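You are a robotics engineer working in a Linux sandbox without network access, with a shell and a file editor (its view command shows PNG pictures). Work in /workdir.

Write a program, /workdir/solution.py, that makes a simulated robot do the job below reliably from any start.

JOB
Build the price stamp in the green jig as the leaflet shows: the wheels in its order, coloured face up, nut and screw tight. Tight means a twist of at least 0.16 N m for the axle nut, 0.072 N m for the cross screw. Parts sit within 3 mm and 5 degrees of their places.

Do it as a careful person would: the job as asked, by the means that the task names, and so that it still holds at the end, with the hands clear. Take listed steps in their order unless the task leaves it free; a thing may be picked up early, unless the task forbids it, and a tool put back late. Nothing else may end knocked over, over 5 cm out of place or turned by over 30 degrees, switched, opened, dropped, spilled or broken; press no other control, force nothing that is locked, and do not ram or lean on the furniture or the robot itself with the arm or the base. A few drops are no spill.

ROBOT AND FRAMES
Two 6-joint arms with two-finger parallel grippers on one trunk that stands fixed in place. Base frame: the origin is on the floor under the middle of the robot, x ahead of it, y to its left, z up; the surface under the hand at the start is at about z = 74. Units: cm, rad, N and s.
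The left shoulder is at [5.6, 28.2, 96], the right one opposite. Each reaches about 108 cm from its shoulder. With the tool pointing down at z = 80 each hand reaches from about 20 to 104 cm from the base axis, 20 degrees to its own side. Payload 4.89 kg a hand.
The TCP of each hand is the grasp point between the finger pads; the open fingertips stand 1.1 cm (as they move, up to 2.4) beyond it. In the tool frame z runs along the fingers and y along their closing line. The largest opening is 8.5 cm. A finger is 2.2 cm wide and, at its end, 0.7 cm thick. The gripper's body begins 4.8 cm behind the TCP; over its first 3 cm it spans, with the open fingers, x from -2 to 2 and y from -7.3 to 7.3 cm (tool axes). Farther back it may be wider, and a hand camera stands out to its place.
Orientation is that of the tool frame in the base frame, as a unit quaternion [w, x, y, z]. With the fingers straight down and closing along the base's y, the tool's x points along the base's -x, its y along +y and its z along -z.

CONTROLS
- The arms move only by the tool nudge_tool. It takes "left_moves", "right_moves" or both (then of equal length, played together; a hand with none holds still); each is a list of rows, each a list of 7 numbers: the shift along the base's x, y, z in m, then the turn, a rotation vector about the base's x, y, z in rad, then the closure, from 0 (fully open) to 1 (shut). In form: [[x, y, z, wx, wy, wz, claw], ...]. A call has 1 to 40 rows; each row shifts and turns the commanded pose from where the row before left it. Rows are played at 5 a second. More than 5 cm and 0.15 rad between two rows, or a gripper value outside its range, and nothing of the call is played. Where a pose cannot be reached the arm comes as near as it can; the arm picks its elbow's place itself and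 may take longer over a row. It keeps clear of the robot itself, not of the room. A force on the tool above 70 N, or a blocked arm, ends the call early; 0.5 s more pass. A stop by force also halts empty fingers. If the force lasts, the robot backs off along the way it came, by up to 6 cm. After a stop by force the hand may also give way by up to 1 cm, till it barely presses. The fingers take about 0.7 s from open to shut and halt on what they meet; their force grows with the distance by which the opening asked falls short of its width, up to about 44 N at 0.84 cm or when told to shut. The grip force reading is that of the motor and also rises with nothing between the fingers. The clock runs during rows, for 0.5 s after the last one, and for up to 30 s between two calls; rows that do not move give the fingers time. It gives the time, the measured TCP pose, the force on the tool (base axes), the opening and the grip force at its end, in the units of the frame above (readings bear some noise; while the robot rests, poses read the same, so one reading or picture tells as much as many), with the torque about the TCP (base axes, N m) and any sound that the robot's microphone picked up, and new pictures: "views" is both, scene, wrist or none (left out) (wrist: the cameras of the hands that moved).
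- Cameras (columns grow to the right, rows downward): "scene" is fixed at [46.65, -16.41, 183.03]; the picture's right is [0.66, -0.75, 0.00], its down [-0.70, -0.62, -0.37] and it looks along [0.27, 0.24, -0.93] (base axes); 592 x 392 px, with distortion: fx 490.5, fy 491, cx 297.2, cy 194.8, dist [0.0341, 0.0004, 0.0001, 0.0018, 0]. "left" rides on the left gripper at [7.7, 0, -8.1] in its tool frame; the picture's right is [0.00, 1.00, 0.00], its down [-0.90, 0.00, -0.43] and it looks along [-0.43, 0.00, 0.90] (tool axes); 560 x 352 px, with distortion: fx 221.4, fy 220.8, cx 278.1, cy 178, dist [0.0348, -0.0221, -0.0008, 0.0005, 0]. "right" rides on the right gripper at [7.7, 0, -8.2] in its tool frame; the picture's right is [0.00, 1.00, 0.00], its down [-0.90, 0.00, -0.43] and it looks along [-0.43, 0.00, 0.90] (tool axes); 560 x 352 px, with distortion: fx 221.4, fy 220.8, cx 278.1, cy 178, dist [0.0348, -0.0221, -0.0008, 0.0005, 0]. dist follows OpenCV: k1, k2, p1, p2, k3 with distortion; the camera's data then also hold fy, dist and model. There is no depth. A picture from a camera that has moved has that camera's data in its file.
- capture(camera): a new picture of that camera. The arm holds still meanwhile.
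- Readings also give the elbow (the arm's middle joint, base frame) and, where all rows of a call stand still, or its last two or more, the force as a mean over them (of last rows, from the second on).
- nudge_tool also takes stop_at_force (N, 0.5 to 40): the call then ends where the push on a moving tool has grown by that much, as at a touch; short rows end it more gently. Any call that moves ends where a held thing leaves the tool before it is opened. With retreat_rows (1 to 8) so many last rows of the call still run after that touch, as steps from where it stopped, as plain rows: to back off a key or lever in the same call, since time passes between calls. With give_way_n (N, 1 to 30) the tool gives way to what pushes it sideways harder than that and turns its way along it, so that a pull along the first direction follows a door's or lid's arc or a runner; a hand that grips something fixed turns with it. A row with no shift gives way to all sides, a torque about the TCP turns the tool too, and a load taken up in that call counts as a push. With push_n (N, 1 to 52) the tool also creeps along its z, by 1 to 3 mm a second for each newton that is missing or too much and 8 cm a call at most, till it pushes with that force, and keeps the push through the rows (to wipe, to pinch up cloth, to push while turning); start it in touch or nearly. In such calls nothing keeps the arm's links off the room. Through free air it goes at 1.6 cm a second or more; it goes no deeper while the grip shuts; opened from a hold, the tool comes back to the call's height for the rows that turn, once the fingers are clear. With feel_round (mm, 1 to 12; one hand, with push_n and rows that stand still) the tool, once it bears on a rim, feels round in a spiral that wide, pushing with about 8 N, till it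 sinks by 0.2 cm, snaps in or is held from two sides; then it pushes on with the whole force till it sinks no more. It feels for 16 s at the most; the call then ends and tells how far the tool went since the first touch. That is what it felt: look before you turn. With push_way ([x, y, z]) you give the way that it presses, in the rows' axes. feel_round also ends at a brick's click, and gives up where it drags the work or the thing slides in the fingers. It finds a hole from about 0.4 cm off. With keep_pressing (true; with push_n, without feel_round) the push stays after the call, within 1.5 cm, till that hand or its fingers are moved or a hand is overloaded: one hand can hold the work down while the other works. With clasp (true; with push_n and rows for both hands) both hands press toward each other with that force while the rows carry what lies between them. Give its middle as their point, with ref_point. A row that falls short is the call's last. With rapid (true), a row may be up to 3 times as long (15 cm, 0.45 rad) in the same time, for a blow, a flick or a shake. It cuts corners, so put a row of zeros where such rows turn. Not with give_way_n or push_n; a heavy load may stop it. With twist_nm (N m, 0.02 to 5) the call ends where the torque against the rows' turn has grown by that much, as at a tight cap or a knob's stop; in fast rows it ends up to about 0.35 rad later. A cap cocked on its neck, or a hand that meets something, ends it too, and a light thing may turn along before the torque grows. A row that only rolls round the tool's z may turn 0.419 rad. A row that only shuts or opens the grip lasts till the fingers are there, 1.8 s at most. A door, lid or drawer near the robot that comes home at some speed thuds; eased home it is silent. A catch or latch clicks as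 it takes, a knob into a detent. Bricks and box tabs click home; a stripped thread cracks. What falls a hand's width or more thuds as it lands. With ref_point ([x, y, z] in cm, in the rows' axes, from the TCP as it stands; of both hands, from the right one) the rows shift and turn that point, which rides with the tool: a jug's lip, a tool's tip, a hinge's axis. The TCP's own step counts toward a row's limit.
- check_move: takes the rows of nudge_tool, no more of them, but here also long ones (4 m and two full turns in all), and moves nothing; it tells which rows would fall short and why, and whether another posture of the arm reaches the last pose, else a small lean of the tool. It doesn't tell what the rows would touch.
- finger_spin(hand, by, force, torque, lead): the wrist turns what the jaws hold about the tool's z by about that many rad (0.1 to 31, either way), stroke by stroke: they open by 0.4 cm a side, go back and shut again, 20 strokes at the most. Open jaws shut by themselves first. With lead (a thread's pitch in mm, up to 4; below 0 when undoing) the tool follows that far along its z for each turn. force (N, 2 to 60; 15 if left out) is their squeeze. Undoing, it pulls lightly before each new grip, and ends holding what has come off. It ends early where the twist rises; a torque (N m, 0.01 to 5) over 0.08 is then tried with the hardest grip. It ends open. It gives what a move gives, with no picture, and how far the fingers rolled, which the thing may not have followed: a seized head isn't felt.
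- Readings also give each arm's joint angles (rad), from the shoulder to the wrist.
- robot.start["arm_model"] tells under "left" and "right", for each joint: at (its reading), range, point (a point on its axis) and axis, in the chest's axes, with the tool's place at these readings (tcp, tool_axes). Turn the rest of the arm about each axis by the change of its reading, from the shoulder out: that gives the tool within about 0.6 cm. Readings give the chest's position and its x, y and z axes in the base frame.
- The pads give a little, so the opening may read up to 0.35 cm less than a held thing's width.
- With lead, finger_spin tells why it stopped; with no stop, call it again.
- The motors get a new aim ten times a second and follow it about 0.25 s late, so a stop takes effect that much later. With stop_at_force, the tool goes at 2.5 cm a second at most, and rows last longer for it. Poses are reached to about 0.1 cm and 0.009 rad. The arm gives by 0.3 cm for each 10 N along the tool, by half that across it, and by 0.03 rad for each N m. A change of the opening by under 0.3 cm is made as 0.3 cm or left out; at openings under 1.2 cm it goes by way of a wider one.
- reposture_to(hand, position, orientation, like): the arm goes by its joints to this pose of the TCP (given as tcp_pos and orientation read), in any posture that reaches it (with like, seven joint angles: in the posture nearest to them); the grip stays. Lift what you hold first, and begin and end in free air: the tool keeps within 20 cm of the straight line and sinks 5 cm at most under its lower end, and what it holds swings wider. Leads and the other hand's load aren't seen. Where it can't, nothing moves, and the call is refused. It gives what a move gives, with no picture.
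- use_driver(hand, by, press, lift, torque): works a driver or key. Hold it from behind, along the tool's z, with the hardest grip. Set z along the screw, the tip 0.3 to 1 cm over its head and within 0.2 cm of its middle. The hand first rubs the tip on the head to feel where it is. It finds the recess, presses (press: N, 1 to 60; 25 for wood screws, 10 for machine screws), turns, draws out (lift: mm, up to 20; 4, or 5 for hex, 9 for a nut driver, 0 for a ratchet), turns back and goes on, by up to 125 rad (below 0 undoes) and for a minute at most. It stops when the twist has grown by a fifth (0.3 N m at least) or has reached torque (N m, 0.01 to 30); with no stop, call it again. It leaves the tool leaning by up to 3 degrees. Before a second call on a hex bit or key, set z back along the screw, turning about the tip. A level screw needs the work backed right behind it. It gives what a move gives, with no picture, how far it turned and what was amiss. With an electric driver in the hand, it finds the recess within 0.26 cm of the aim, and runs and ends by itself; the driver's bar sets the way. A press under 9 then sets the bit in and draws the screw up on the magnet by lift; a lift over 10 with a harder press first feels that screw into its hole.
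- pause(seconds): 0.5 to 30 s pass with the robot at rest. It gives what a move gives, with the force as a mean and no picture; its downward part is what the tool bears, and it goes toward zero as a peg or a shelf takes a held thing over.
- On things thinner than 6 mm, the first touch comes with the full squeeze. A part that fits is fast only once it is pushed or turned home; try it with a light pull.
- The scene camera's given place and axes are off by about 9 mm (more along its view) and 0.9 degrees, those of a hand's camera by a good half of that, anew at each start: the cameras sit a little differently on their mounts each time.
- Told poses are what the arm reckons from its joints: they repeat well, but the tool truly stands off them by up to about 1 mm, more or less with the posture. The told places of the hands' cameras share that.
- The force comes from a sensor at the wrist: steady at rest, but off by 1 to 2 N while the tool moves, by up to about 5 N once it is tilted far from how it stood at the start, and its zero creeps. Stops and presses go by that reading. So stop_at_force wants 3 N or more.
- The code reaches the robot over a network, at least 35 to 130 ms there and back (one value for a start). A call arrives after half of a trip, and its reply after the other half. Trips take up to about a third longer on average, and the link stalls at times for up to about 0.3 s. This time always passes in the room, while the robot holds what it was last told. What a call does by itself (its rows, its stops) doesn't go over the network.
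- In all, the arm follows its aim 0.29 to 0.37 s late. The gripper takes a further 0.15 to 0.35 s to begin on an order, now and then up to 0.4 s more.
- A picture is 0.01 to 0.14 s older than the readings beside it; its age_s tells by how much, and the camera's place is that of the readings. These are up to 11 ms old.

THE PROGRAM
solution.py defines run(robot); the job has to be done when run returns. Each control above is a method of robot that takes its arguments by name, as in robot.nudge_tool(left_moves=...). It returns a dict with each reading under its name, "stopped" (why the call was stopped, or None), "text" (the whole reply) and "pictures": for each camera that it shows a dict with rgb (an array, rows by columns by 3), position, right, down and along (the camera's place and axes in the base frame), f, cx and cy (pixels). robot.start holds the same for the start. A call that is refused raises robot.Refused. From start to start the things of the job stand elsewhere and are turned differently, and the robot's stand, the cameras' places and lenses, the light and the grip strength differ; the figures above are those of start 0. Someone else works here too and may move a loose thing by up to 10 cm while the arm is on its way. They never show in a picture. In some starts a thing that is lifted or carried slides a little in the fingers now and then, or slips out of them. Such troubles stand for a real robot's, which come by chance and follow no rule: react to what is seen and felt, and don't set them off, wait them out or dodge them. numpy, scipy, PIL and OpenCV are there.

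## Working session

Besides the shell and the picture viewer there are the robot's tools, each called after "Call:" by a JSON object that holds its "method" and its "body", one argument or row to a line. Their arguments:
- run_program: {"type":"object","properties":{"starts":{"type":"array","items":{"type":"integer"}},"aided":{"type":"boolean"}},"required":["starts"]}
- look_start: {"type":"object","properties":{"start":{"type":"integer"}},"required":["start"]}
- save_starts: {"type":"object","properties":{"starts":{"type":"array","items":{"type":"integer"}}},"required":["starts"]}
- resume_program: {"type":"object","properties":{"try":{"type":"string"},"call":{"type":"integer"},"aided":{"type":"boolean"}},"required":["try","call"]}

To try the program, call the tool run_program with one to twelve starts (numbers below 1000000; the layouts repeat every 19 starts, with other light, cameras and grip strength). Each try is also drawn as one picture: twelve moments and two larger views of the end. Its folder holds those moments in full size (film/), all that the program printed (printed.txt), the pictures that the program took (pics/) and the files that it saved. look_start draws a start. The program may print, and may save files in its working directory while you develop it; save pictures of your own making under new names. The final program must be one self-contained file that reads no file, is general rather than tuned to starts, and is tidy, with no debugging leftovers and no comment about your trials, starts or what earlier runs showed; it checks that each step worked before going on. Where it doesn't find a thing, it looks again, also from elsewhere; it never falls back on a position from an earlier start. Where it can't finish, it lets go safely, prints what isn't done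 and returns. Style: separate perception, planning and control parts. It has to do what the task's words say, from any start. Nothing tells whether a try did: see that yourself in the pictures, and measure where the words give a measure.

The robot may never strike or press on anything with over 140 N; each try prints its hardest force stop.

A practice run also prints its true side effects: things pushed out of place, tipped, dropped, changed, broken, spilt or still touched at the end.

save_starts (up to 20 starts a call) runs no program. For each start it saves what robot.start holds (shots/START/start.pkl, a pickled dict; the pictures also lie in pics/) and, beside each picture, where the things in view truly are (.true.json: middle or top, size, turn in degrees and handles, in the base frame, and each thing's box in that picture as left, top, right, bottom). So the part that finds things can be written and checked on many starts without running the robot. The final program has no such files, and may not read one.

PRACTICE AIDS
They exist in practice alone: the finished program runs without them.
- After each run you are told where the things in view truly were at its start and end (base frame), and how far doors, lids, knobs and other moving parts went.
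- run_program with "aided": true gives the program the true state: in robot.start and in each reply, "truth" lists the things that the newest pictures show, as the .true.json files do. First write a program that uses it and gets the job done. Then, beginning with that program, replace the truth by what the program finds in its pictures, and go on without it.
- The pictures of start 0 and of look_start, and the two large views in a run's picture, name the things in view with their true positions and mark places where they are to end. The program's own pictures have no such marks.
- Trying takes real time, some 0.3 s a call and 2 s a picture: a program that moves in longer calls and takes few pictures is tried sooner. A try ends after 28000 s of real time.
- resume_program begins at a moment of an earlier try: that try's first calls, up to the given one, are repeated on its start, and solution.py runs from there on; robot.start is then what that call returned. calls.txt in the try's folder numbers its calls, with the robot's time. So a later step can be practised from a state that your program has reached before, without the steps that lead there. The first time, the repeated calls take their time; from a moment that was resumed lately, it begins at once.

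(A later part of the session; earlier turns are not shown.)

View /workdir/tmp/m0.png

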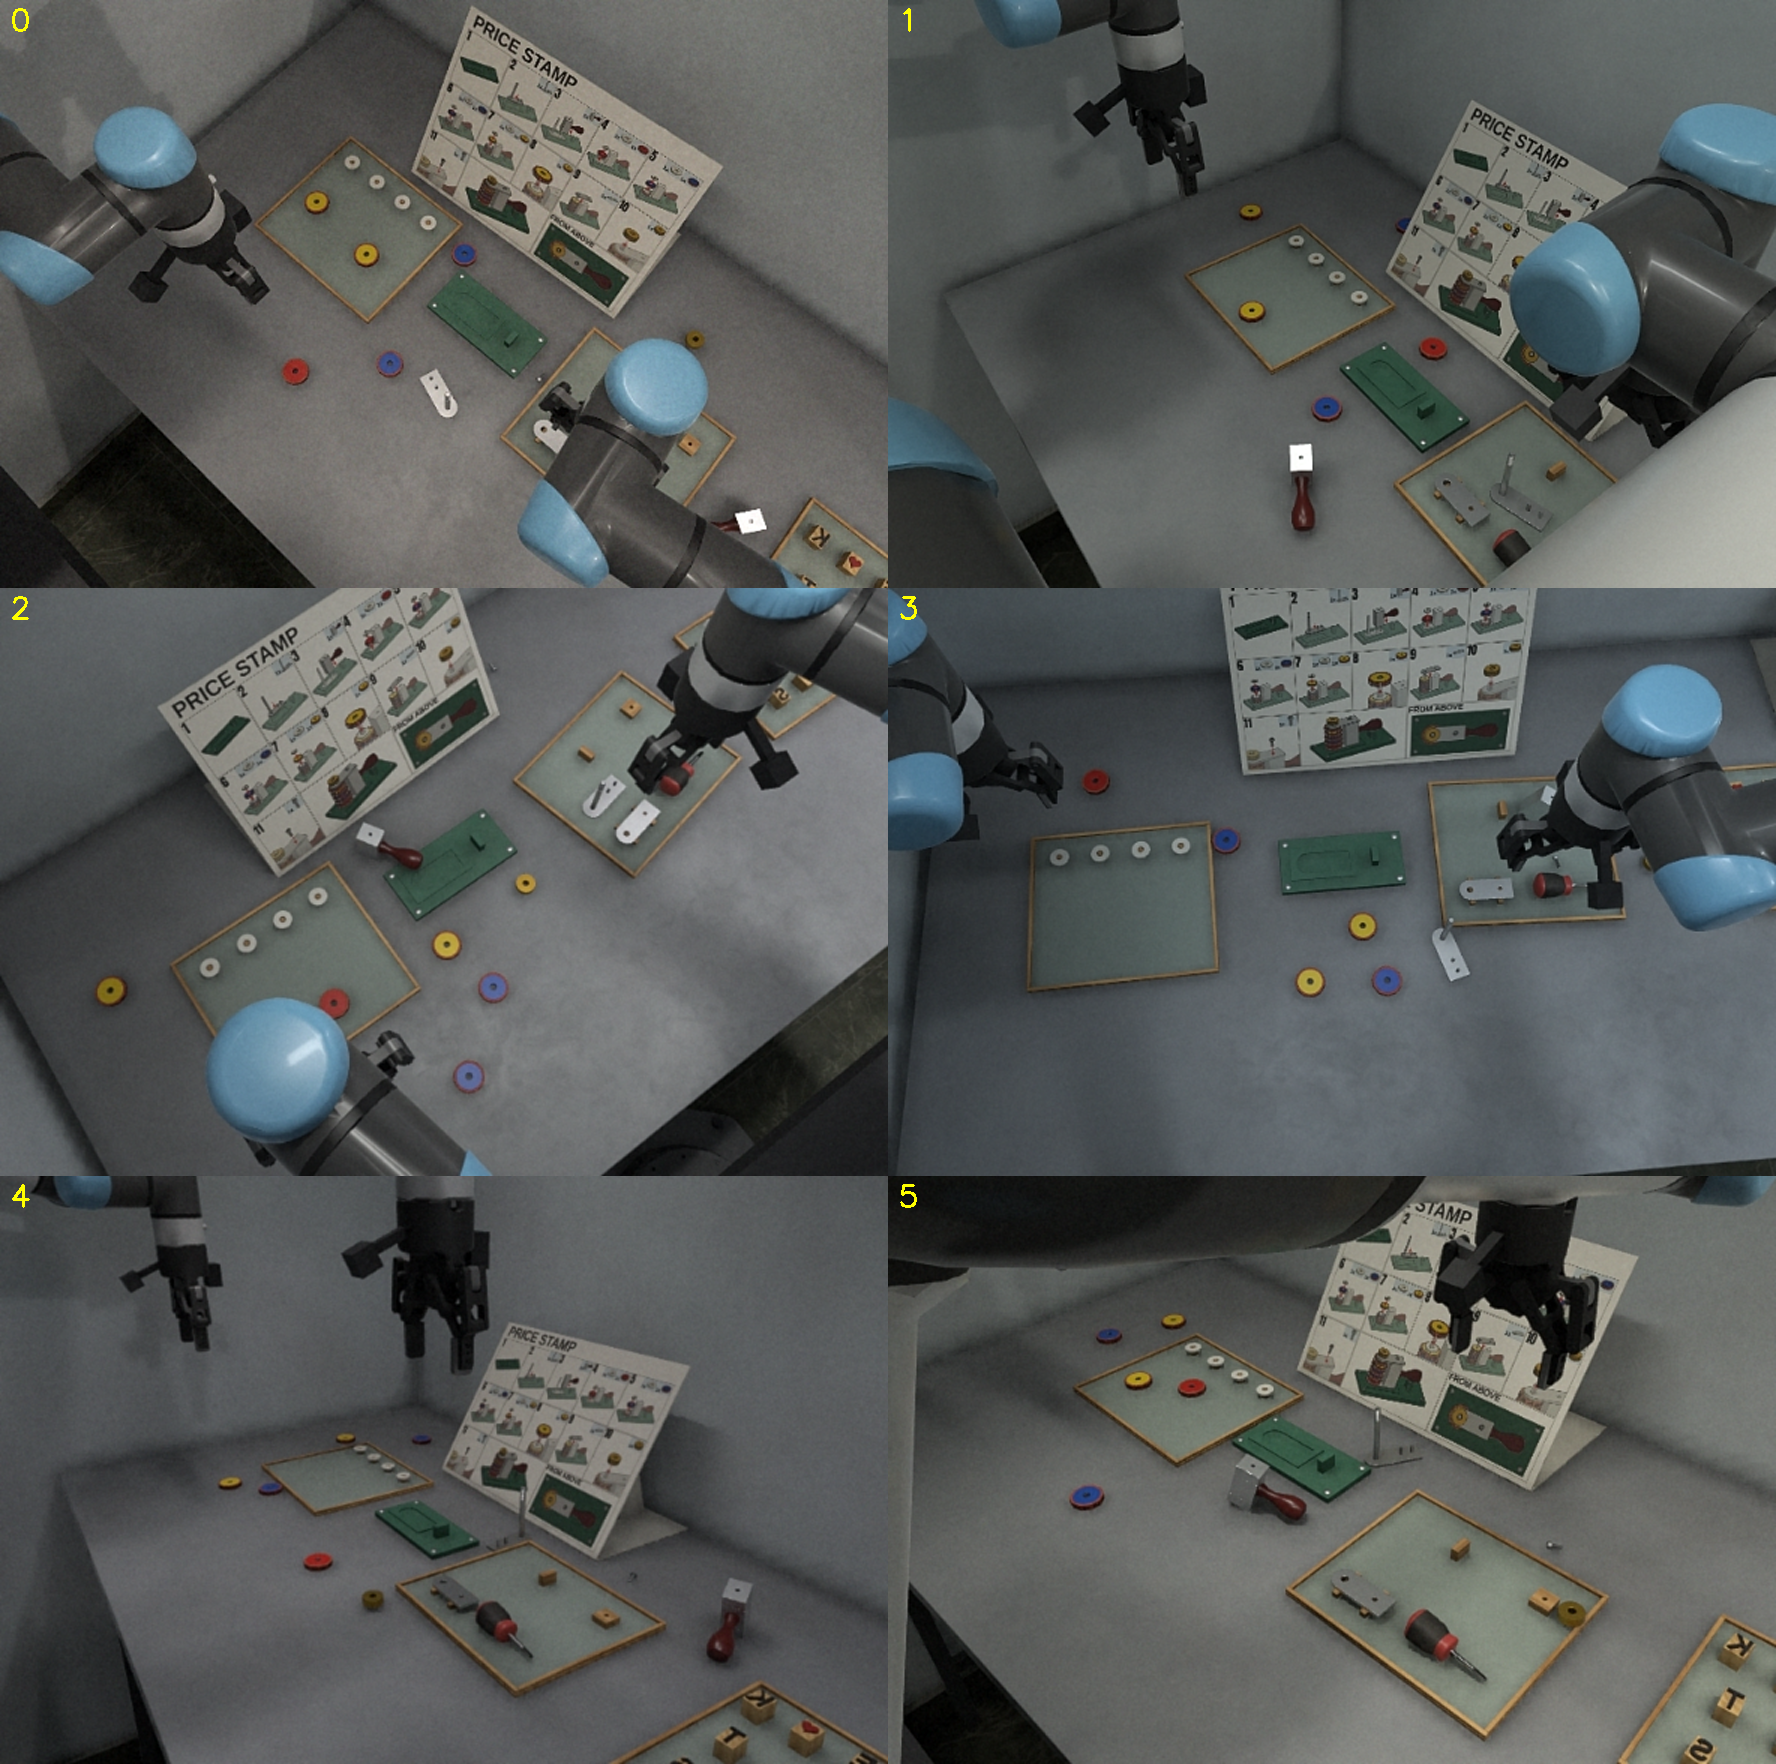

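View /workdir/tmp/m1.png

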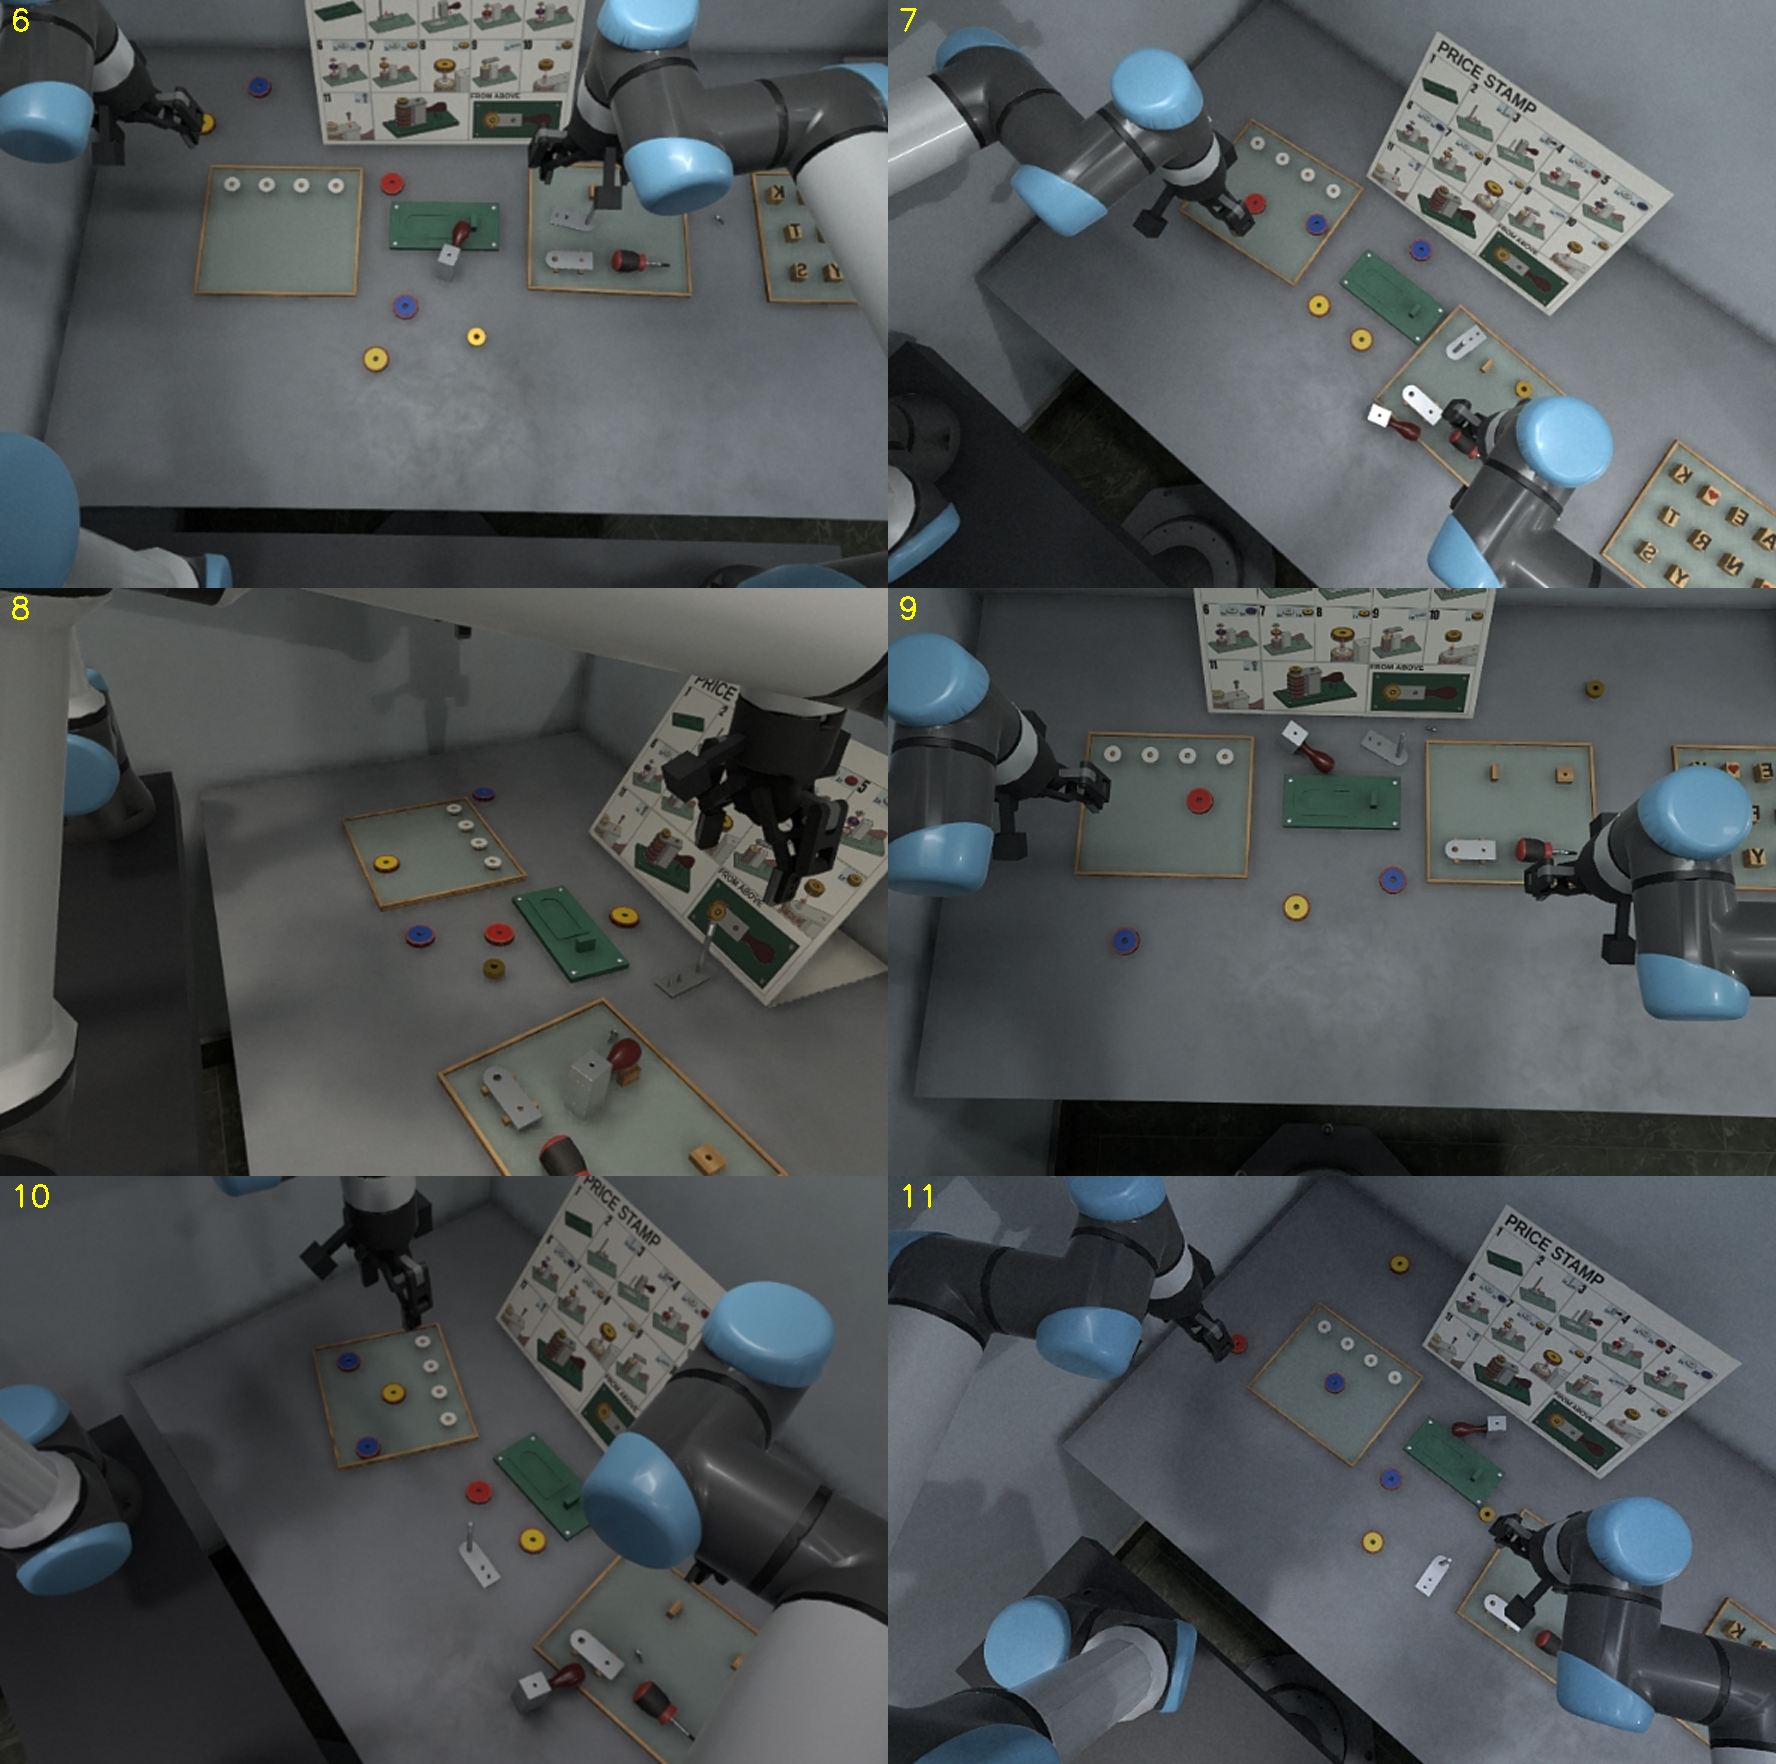

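View /workdir/tmp/m2.png

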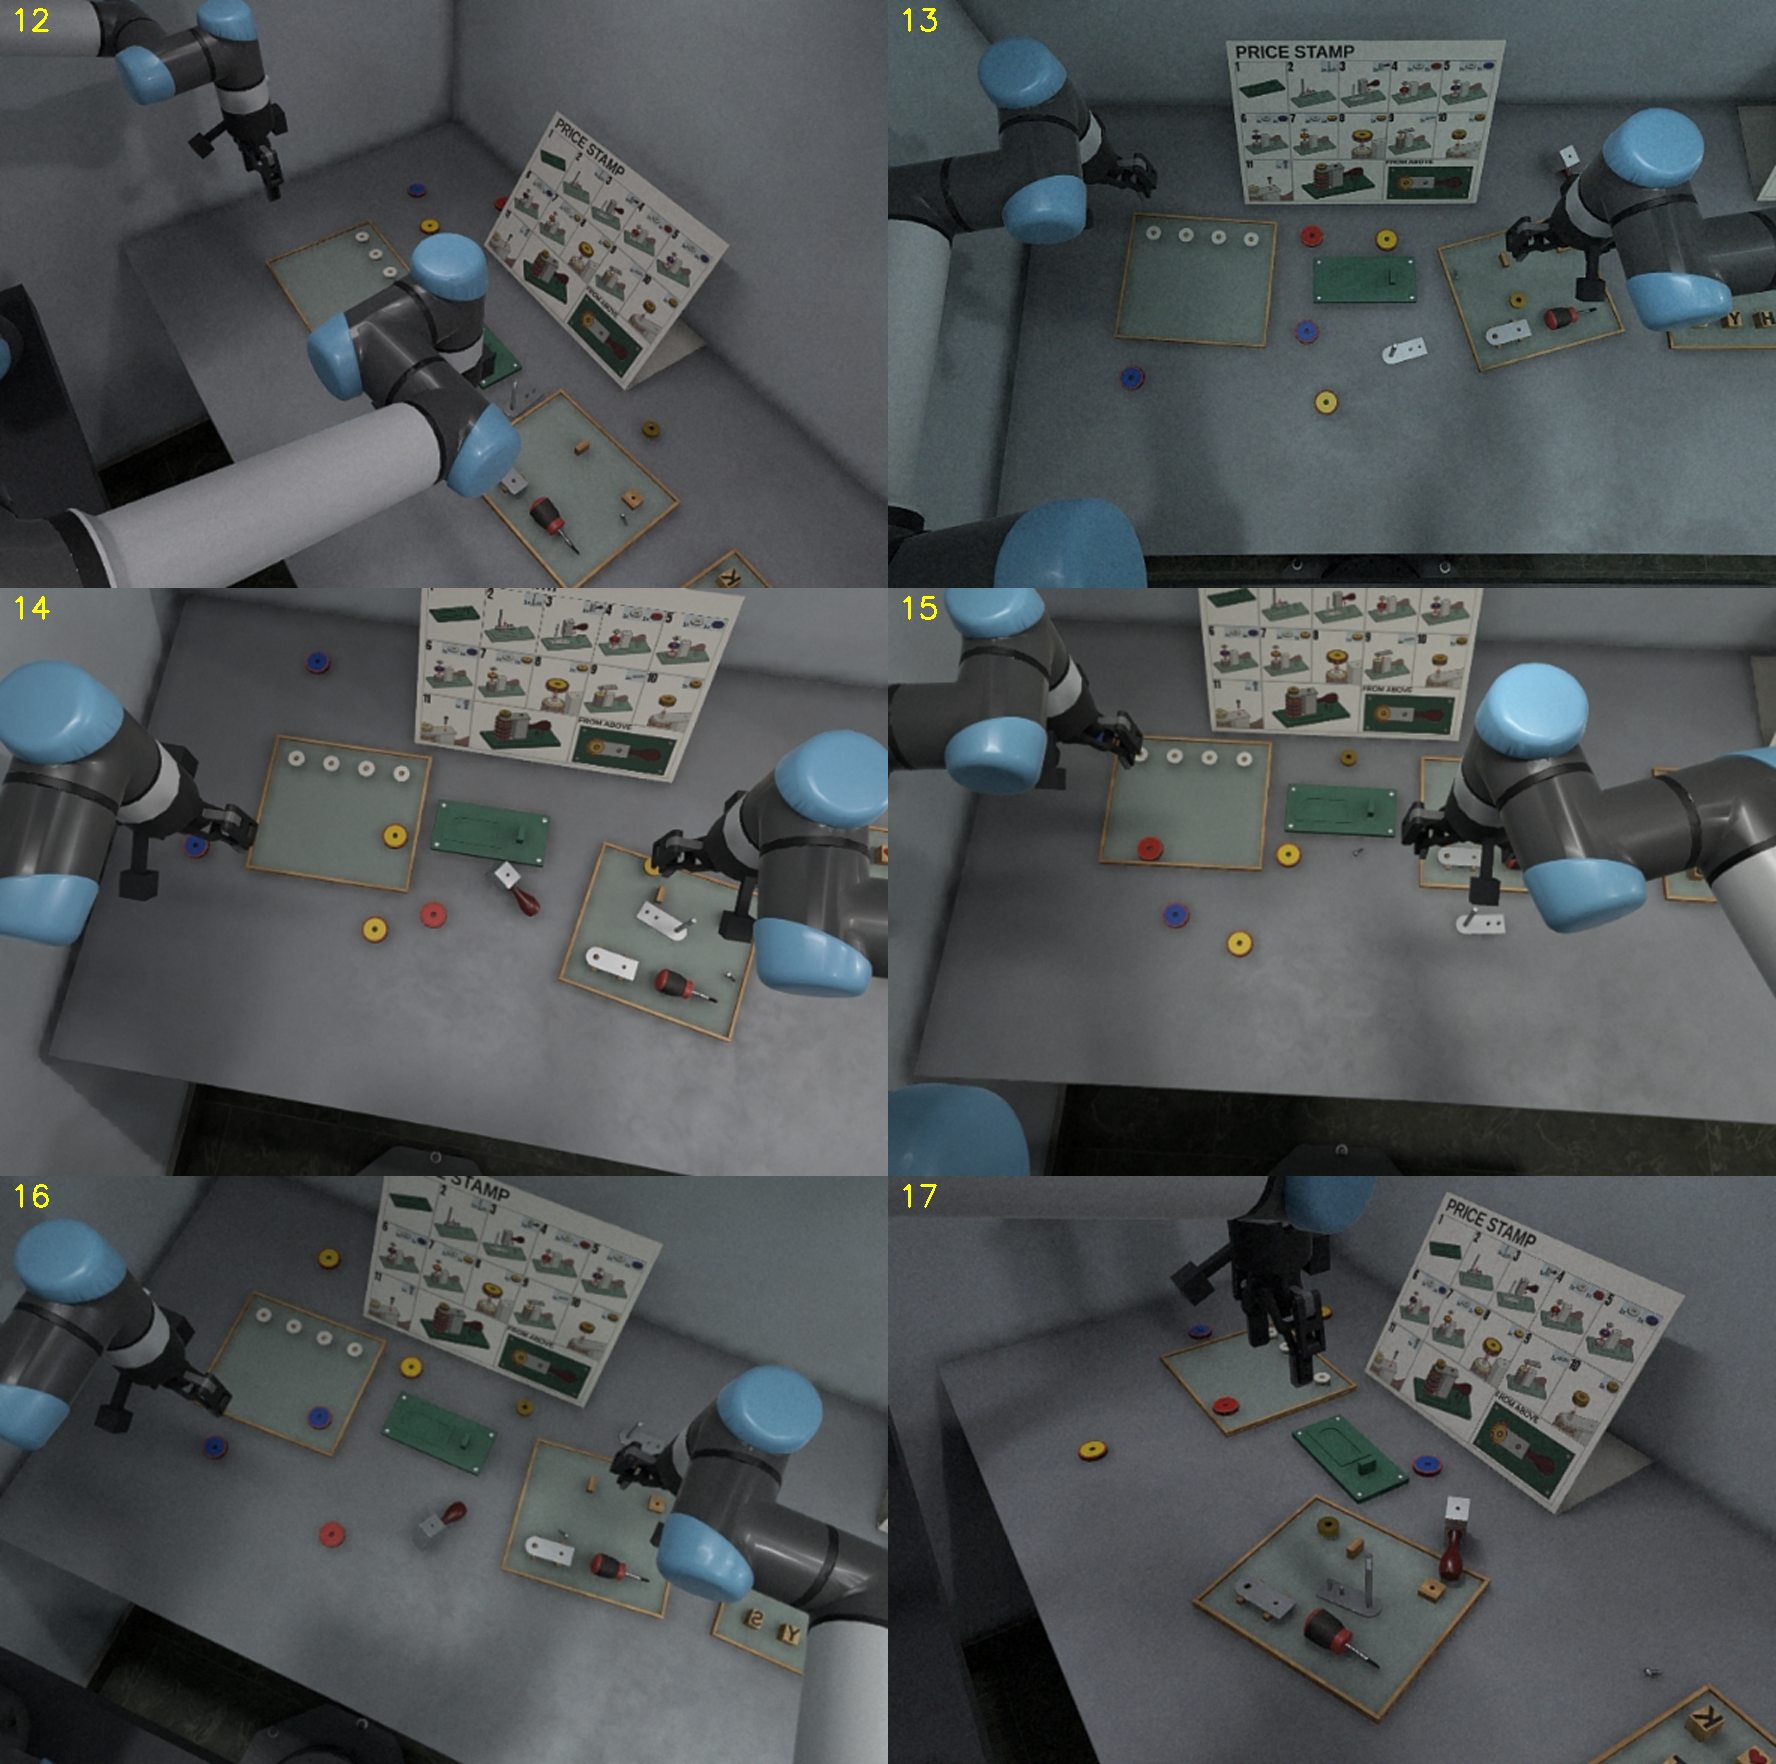

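```bash
mkdir -p /workdir/dev; cd /workdir; cat > dev/explib.py <<'E'
import numpy as np, cv2, pickle, time
from scipy.spatial.transform import Rotation as Rot
def qmat(q): return Rot.from_quat([q[1],q[2],q[3],q[0]]).as_matrix()
DOWN=np.diag([-1.,1,-1])
def Rz(a): return Rot.from_rotvec([0,0,np.radians(a)]).as_matrix()
def Ry(a): return Rot.from_rotvec([0,np.radians(a),0]).as_matrix()
def Rx(a): return Rot.from_rotvec([np.radians(a),0,0]).as_matrix()
class X:
    def __init__(s,robot):
        s.r=robot; s.last=robot.start; s.cl={'left':0,'right':0}; s.n=0
    def pose(s,h): return np.array(s.last[h+'_tcp_pos']),qmat(s.last[h+'_orientation'])
    def nudge(s,h,rows,**kw):
        s.last=s.r.nudge_tool(**{h+'_moves':[[float(v) for v in r] for r in rows]},**kw); return s.last
    def go(s,h,p,R=None,cl=None,step=4.,**kw):
        p0,R0=s.pose(h)
        if R is None: R=R0
        if cl is not None: s.cl[h]=cl
        d=np.array(p)-p0; w=Rot.from_matrix(R@R0.T).as_rotvec()
        n=int(max(1,np.ceil(np.linalg.norm(d)/step),np.ceil(np.linalg.norm(w)/0.14)))
        r=s.nudge(h,[list(d/n/100)+list(w/n)+[s.cl[h]]]*n,**kw)
        p1,R1=s.pose(h)
        print('go',h,np.round(p,2),'err',np.round(p1-p,3),np.round(Rot.from_matrix(R1@R.T).as_rotvec(),4),'t',r['t'],'stop',r['stopped'],'F',r[h+'_wrist_force'],'op',r[h+'_opening'])
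        return r
    def snap(s,cam,name):
        r=s.r.capture(camera=cam)
        d=dict(r['pictures'][cam]); d['read']={k:v for k,v in r.items() if k!='pictures'}; d['last']={k:v for k,v in s.last.items() if k!='pictures'}
        pickle.dump(d,open(name+'.pkl','wb'))
        return r
    def look(s,h,target,dist,R,name):
        "camera's axis through target"
        c=np.array([7.7,0,-8.1]); a=np.array([-.43,0,.903])
        p=np.array(target)-R@(c+a*dist)
        s.go(h,p,R); return s.snap(h,name)
E
cat dev/explib.py > solution.py; cat >> solution.py <<'E'
def run(robot):
    x=X(robot)
    print(robot.start.get('truth'))
    print([a for a in dir(robot) if not a.startswith('_')])
    x.go('right',[62,-30,104],DOWN)
    # leaflet
    R=Ry(-30)@DOWN
    x.go('left',[70,15,100],R)
    for i,(y,z) in enumerate([(15,93),(3,93),(-7,93),(15,84),(3,84),(-7,84)]):
        r=x.look('left',[99 if z>90 else 95,y,z],22,R,f'leaf{i}')
    print(r['text']); print(r.keys())
    x.go('left',[70,15,100],DOWN)
    x.look('left',[77,3,75],20,DOWN,'jig0')
    x.look('left',[77,3,75],17,DOWN,'jig1')
    x.look('left',[66.3,1.4,77],21,DOWN,'axle0')
    x.look('left',[66.3,1.4,77],21,Ry(-30)@DOWN,'axle1')
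    x.go('left',[70,15,90],DOWN)
    x.look('left',[64.8,10.4,74.9],14,DOWN,'wheel0')
    x.go('left',[70,15,88],DOWN)
    x.look('left',[86.4,30,75.5],14,DOWN,'spacer0')
    x.look('left',[86.4,30,75.5],15,Ry(-35)@DOWN,'spacer1')
    x.go('left',[60,35,100],DOWN)
    x.look('right',[78.6,-8.4,74.3],14,DOWN,'screw0')
    x.look('right',[72.3,-16,75.5],14,DOWN,'cover0')
    x.look('right',[72.3,-27,76],16,DOWN,'driver0')
    x.look('right',[86,-27,76],16,DOWN,'stand0')
    x.go('right',[80,-35,90],DOWN)
    x.look('right',[78.2,-40.8,77],19,DOWN,'handle0')
    x.go('right',[85,-30,90],DOWN)
    x.look('right',[98.8,-22.4,75],15,DOWN,'nut0')
    x.go('right',[85,-30,95],DOWN)
E
```

```text
(no output)
```

Call:
{"method": "run_program", "body": {
  "starts": [0],
  "aided": true
}}

```text
start 0: the program ran to its end; ended at 49 s after 47 calls; force stops 0; side effects: none; picture: runs/002_start0/film.png
truly, at the start (base frame, cm): axle plate middle [66.3, 1.4, 78.2], turned 71.0 degrees; handle block middle [78.2, -40.8, 76.5], turned 143.0 degrees; cover plate middle [72.3, -16.0, 75.5], turned -90.0 degrees; type wheel middle [54.4, 20.3, 74.4], turned -22.0 degrees; spacer middle [86.4, 39.2, 75.5], turned -90.0 degrees; type wheel middle [86.4, 13.9, 74.4], turned -33.0 degrees; spacer middle [86.4, 33.4, 75.5], turned -90.0 degrees; type wheel middle [64.8, 10.4, 74.4], turned -62.0 degrees; spacer middle [86.4, 27.6, 75.5], turned -90.0 degrees; type wheel middle [75.6, 25.6, 74.9], turned 166.0 degrees; spacer middle [86.4, 21.8, 75.5], turned -90.0 degrees; type wheel middle [77.1, 38.5, 74.9], turned -127.0 degrees; axle nut middle [98.8, -22.4, 74.7], turned 62.0 degrees; cross screw middle [78.6, -8.4, 74.3], turned -65.0 degrees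; stubby screwdriver middle [72.3, -27.5, 76.1], turned -90.0 degrees; frame tray middle [78.8, -22.5, 75.1], turned -90.0 degrees
truly, at the end (base frame, cm): axle plate middle [66.3, 1.4, 78.2], turned 71.0 degrees; handle block middle [78.2, -40.8, 76.5], turned 143.0 degrees; cover plate middle [72.3, -16.0, 75.5], turned -90.0 degrees; type wheel middle [54.4, 20.3, 74.4], turned -22.0 degrees; spacer middle [86.4, 39.2, 75.5], turned -90.0 degrees; type wheel middle [86.4, 13.9, 74.4], turned -33.0 degrees; spacer middle [86.4, 33.4, 75.5], turned -90.0 degrees; type wheel middle [64.8, 10.4, 74.4], turned -62.0 degrees; spacer middle [86.4, 27.6, 75.5], turned -90.0 degrees; type wheel middle [75.6, 25.6, 74.9], turned 166.0 degrees; spacer middle [86.4, 21.8, 75.5], turned -90.0 degrees; type wheel middle [77.1, 38.5, 74.9], turned -127.0 degrees; axle nut middle [98.8, -22.4, 74.7], turned 62.0 degrees; cross screw middle [83.9, -6.9, 74.3], turned 31.0 degrees; frame tray middle [78.8, -22.5, 75.1], turned -90.0 degrees; stubby screwdriver middle [72.3, -27.5, 76.1], turned -90.0 degrees
0.003 ] t 13.9 stop None F [1.3, -0.3, -1.8] op 8.51
taken
dict_keys(['stopped', 'text', 'taken', 'truth', 'pictures'])
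go left [ 70  15 100] err [0.06 0.01 0.1 ] [-0.006 -0.006  0.002] t 16.3 stop None F [0.2, -0.9, -0.2] op 8.51
go left [76.1   3.   84.96] err [ 0.04 -0.01 -0.08] [0.002 0.002 0.002] t 18.3 stop None F [0.5, -0.1, -0.2] op 8.51
go left [77.39  3.   82.25] err [-0.08   0.01   0.039] [ 0.002  0.004 -0.008] t 19.3 stop None F [-0.3, -0.2, -0.2] op 8.51
go left [64.97  1.4  87.86] err [-0.05   0.07  -0.003] [0.002 0.    0.002] t 21.0 stop None F [-0.1, -0.2, 0.2] op 8.51
go left [59.72  1.4  85.74] err [ 0.103 -0.06   0.007] [-0.0097 -0.0003 -0.0026] t 22.6 stop None F [1.6, -1.2, -1.1] op 8.51
go left [70 15 90] err [-0.01 -0.02  0.  ] [-0.002 -0.002 -0.006] t 24.4 stop None F [0.2, 0.0, -0.5] op 8.51
go left [66.48 10.4  79.44] err [0.    0.03  0.018] [0.008 0.006 0.004] t 26.0 stop None F [-0.1, 0.2, -0.3] op 8.51
go left [70 15 88] err [-0.01  0.02 -0.05] [-0.002 -0.004  0.004] t 27.4 stop None F [-0.2, -0.2, -0.4] op 8.51
go left [88.08 30.   80.04] err [-0.04   0.     0.038] [ 0.004  0.    -0.006] t 29.6 stop None F [0.2, -0.1, -0.3] op 8.51
go left [84.3  30.   80.68] err [-0.061 -0.04   0.023] [-0.0019 -0.0004 -0.0006] t 31.4 stop None F [1.2, -0.9, -2.0] op 8.51
go left [ 60  35 100] err [ 0.04 -0.01 -0.09] [-0.002 -0.004  0.   ] t 33.9 stop None F [0.1, -0.3, -0.2] op 8.51
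go right [80.28 -8.4  78.84] err [-0.09  -0.01   0.028] [-0.002  0.004  0.   ] t 36.6 stop None F [-0.5, -0.5, 0.6] op 8.51
go right [ 73.98 -16.    80.04] err [ 0.02   0.    -0.002] [ 0.004 -0.004  0.   ] t 38.1 stop None F [-0.1, -0.1, 0.8] op 8.51
go right [ 73.12 -27.    82.35] err [0.01  0.03  0.012] [0. 0. 0.] t 39.5 stop None F [-0.1, -0.3, 0.3] op 8.51
go right [ 86.82 -27.    82.35] err [ 0.02  -0.03   0.052] [-0.004  0.004  0.   ] t 41.1 stop None F [-0.8, 0.2, 0.2] op 8.51
go right [ 80 -35  90] err [ 0.    0.01 -0.04] [ 0.    -0.006  0.   ] t 42.8 stop None F [0.0, -0.1, 0.3] op 8.51
go right [ 77.73 -40.8   86.06] err [0.02  0.01  0.033] [0.006 0.    0.   ] t 44.0 stop None F [-0.2, 0.0, 0.3] op 8.51
go right [ 85 -30  90] err [-0.09  0.06  0.02] [-0.008  0.002  0.   ] t 45.6 stop None F [-0.4, -0.6, 0.2] op 8.51
go right [100.05 -22.4   80.44] err [-3.75  -1.91   2.265] [ 0.    -0.002  0.   ] t 47.4 stop None F [-0.8, -0.9, 0.0] op 8.51
go right [ 85 -30  95] err [-0.04 -0.04  0.  ] [ 0.    -0.004 -0.002] t 49.3 stop None F [-0.4, 0.0, -0.3] op 8.51
```

```bash
cd /workdir; ls runs/002_start0 runs/002_start0/*/ | head -80; head -c 3500 runs/002_start0/printed.txt | tail -c 1500; head -5 runs/002_start0/calls.txt; cat > dev/view.py <<'E'
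import sys,pickle,cv2,numpy as np
# view.py out scale cols rot files...
out,sc,cols,rot=sys.argv[1],float(sys.argv[2]),int(sys.argv[3]),int(sys.argv[4])
ims=[]
for f in sys.argv[5:]:
    crop=None
    if ':' in f: f,c=f.split(':'); crop=[int(v) for v in c.split(',')]
    im=pickle.load(open(f,'rb'))['rgb'][:,:,::-1] if f.endswith('.pkl') else cv2.imread(f)
    if crop: im=im[crop[1]:crop[3],crop[0]:crop[2]]
    if rot: im=im[::-1,::-1]
    im=cv2.resize(np.ascontiguousarray(im),None,fx=sc,fy=sc,interpolation=cv2.INTER_CUBIC)
    cv2.putText(im,f.split('/')[-1],(4,14),0,.5,(0,255,255),1)
    ims.append(im)
H=max(i.shape[0] for i in ims);W=max(i.shape[1] for i in ims)
ims=[cv2.copyMakeBorder(i,0,H-i.shape[0],0,W-i.shape[1],0) for i in ims]
while len(ims)%cols: ims.append(ims[0]*0)
cv2.imwrite(out,np.vstack([np.hstack(ims[i:i+cols]) for i in range(0,len(ims),cols)]))
E
R=runs/002_start0; python3 dev/view.py tmp/a.png 1.6 2 1 $R/leaf{0,2,3,5}.pkl
```

```text
runs/002_start0:
axle0.pkl
axle1.pkl
calls.txt
cover0.pkl
driver0.pkl
film
film.png
handle0.pkl
jig0.pkl
jig1.pkl
leaf0.pkl
leaf1.pkl
leaf2.pkl
leaf3.pkl
leaf4.pkl
leaf5.pkl
nut0.pkl
pics
printed.txt
screw0.pkl
solution.py
spacer0.pkl
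spacer1.pkl
stand0.pkl
wheel0.pkl

runs/002_start0/film/:
00_0s.png
01_5s.png
02_11s.png
03_11s.png
04_16s.png
05_23s.png
06_30s.png
07_37s.png
08_43s.png
09_43s.png
10_49s.png
11_49s.png

runs/002_start0/pics/:
000_left.json
000_left.png
000_right.json
000_right.png
000_scene.json
000_scene.png
005_left.json
005_left.png
007_left.json
007_left.png
009_left.json
009_left.png
012_left.json
012_left.png
014_left.json
014_left.png
016_left.json
016_left.png
020_left.json
020_left.png
022_left.json
022_left.png
024_left.json
024_left.png
027_left.json
027_left.png
030_left.json
030_left.png
034_left.json
034_left.png
036_left.json
036_left.png
040_right.json
040_right.png
042_right.json
042_right.png
044_right.json
044_right.png
.9, 76.1]]}, {'name': 'frame tray', 'centre': [78.8, -22.5, 75.1], 'size': [26.0, 23.0, 2.2], 'yaw': -90.0, 'tilt': 0, 'foot_top_z': [74.0, 76.2]}]
['Refused', 'start']
go right [ 62 -30 104] err [ 0.01 -0.03  0.01] [ 0.002 -0.002  0.   ] t 1.6 stop None F [-0.4, -0.5, 0.3] op 8.51
go left [ 70  15 100] err [-0.03  0.02  0.  ] [-0.001   0.006   0.0039] t 3.3 stop None F [0.5, -0.8, -0.8] op 8.51
go left [ 91.59  15.   102.31] err [ 0.027  0.01  -0.03 ] [ 0.001  -0.0047 -0.0039] t 5.3 stop None F [1.4, -1.1, -1.5] op 8.51
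go left [ 91.59   3.   102.31] err [ 0.017  0.02  -0.01 ] [ 0.0025 -0.0047 -0.0014] t 6.9 stop None F [1.5, -0.9, -2.1] op 8.51
go left [ 91.59  -7.   102.31] err [-0.093 -0.04   0.02 ] [-0.003   0.0036  0.0033] t 8.3 stop None F [1.0, -1.1, -1.5] op 8.51
go left [87.59 15.   93.31] err [ 0.027  0.06  -0.01 ] [-0.0049  0.0016  0.0028] t 10.8 stop None F [1.1, -1.0, -1.6] op 8.51
go left [87.59  3.   93.31] err [ 0.017  0.02  -0.02 ] [ 0.0054 -0.0022 -0.0048] t 12.5 stop None F [1.2, -0.7, -1.6] op 8.51
go left [87.59 -7.   93.31] err [-0.043 -0.01   0.01 ] [ 0.0033 -0.0003  0.003 ] t 13.9 stop None F [1.3, -0.3, -1.8] op 8.51
taken
dict_keys(['stopped', 'text', 'taken', 'truth', 'pictures'])
go left [ 70  15 100] err [0.06 0.01 0.1 ] [-0.006 -0.006  0.002] t 16.3 stop None F [0.2, -0.9, -0.2] op 8.51
go left [76.1   3.   84.96] err [ 0.04 -0.01 -0.08] [0.002 0.002 0.002] t 18.3 stop None F [0.5, -0.1, -0.2] op 8.51
go left [77.39  3.   82.25] err [-0.08   0.01 1.6 s nudge_tool
2 3.3 s nudge_tool
3 5.3 s nudge_tool
4 5.3 s capture
5 6.9 s nudge_tool
```

View /workdir/tmp/a.png

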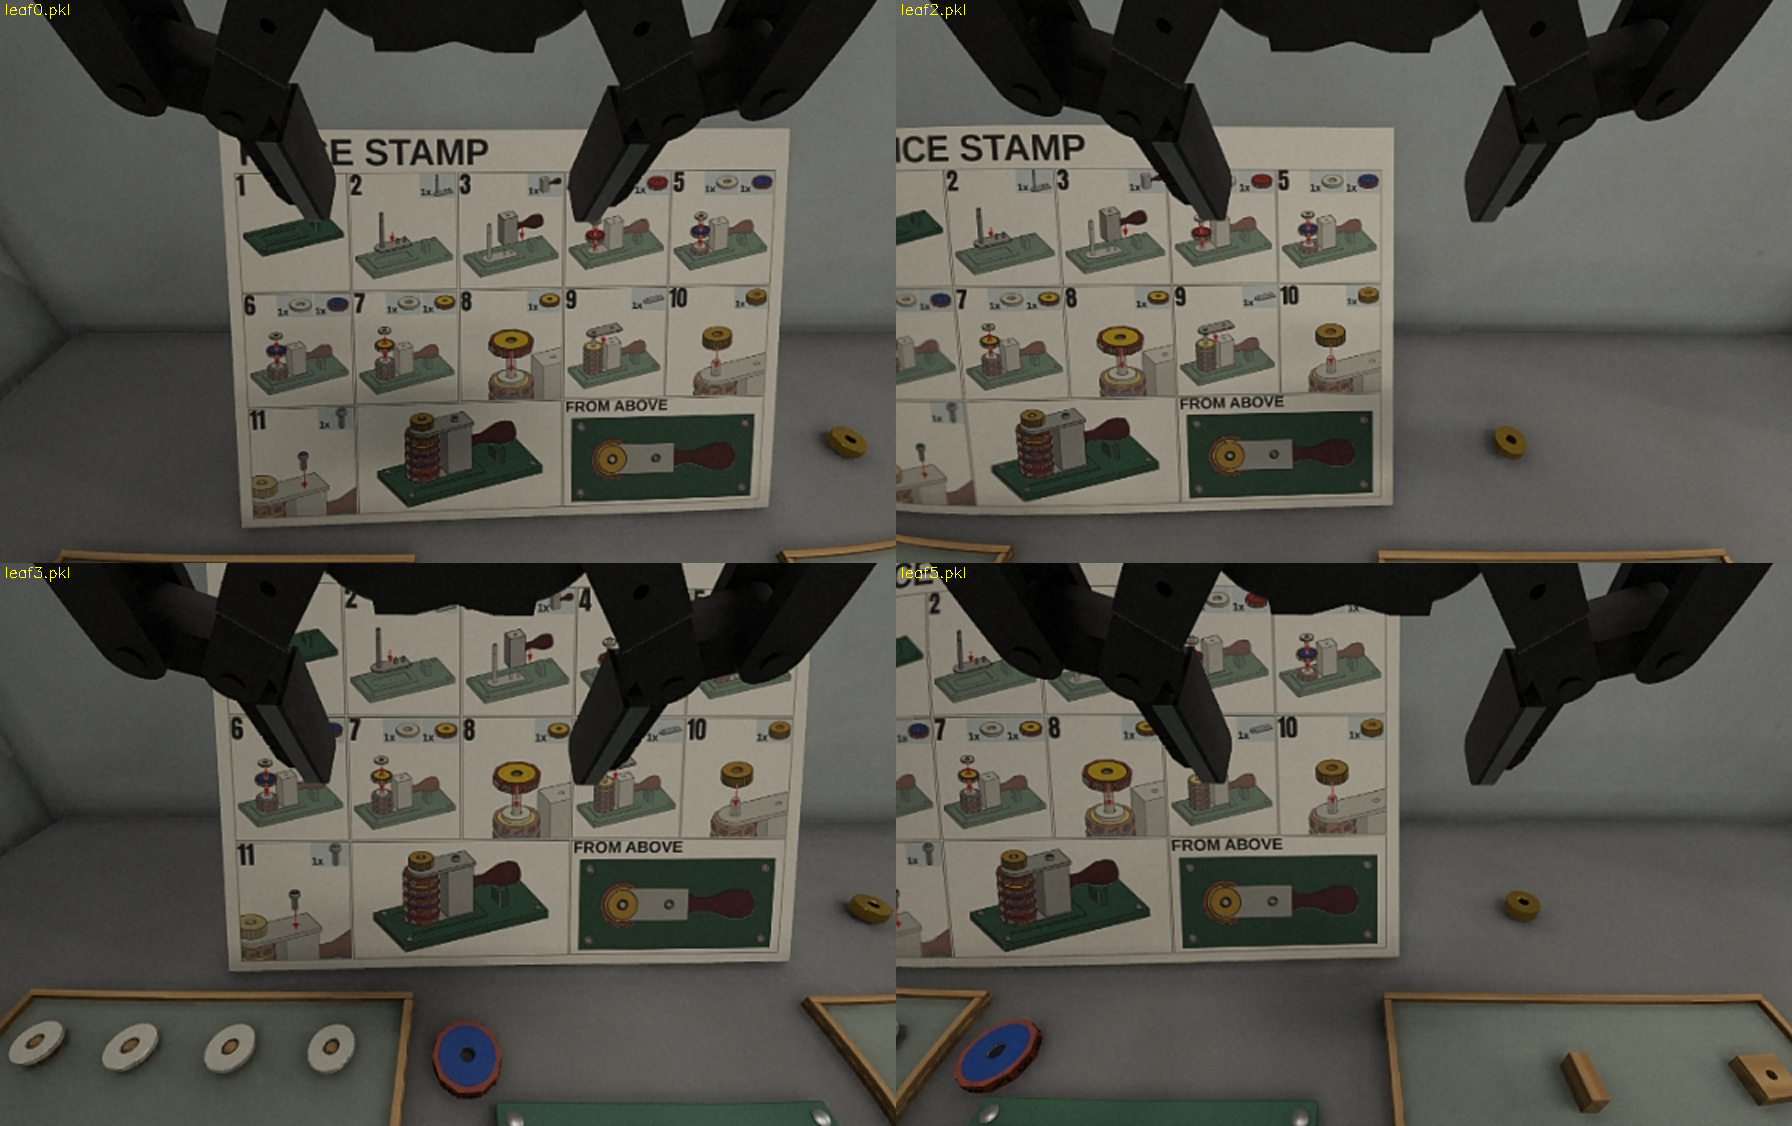

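```bash
cd /workdir; R=runs/002_start0; python3 dev/view.py tmp/a.png 3 2 1 $R/jig1.pkl:130,40,430,240 $R/axle0.pkl:130,40,430,240 $R/axle1.pkl:130,60,430,260  $R/wheel0.pkl:130,60,430,260 $R/spacer0.pkl:130,60,430,260 $R/spacer1.pkl:130,60,430,260;  python3 dev/view.py tmp/b.png 3 2 1 $R/{screw0,cover0,driver0,stand0,handle0,nut0}.pkl:130,60,430,260
```

```text
(no output)
```

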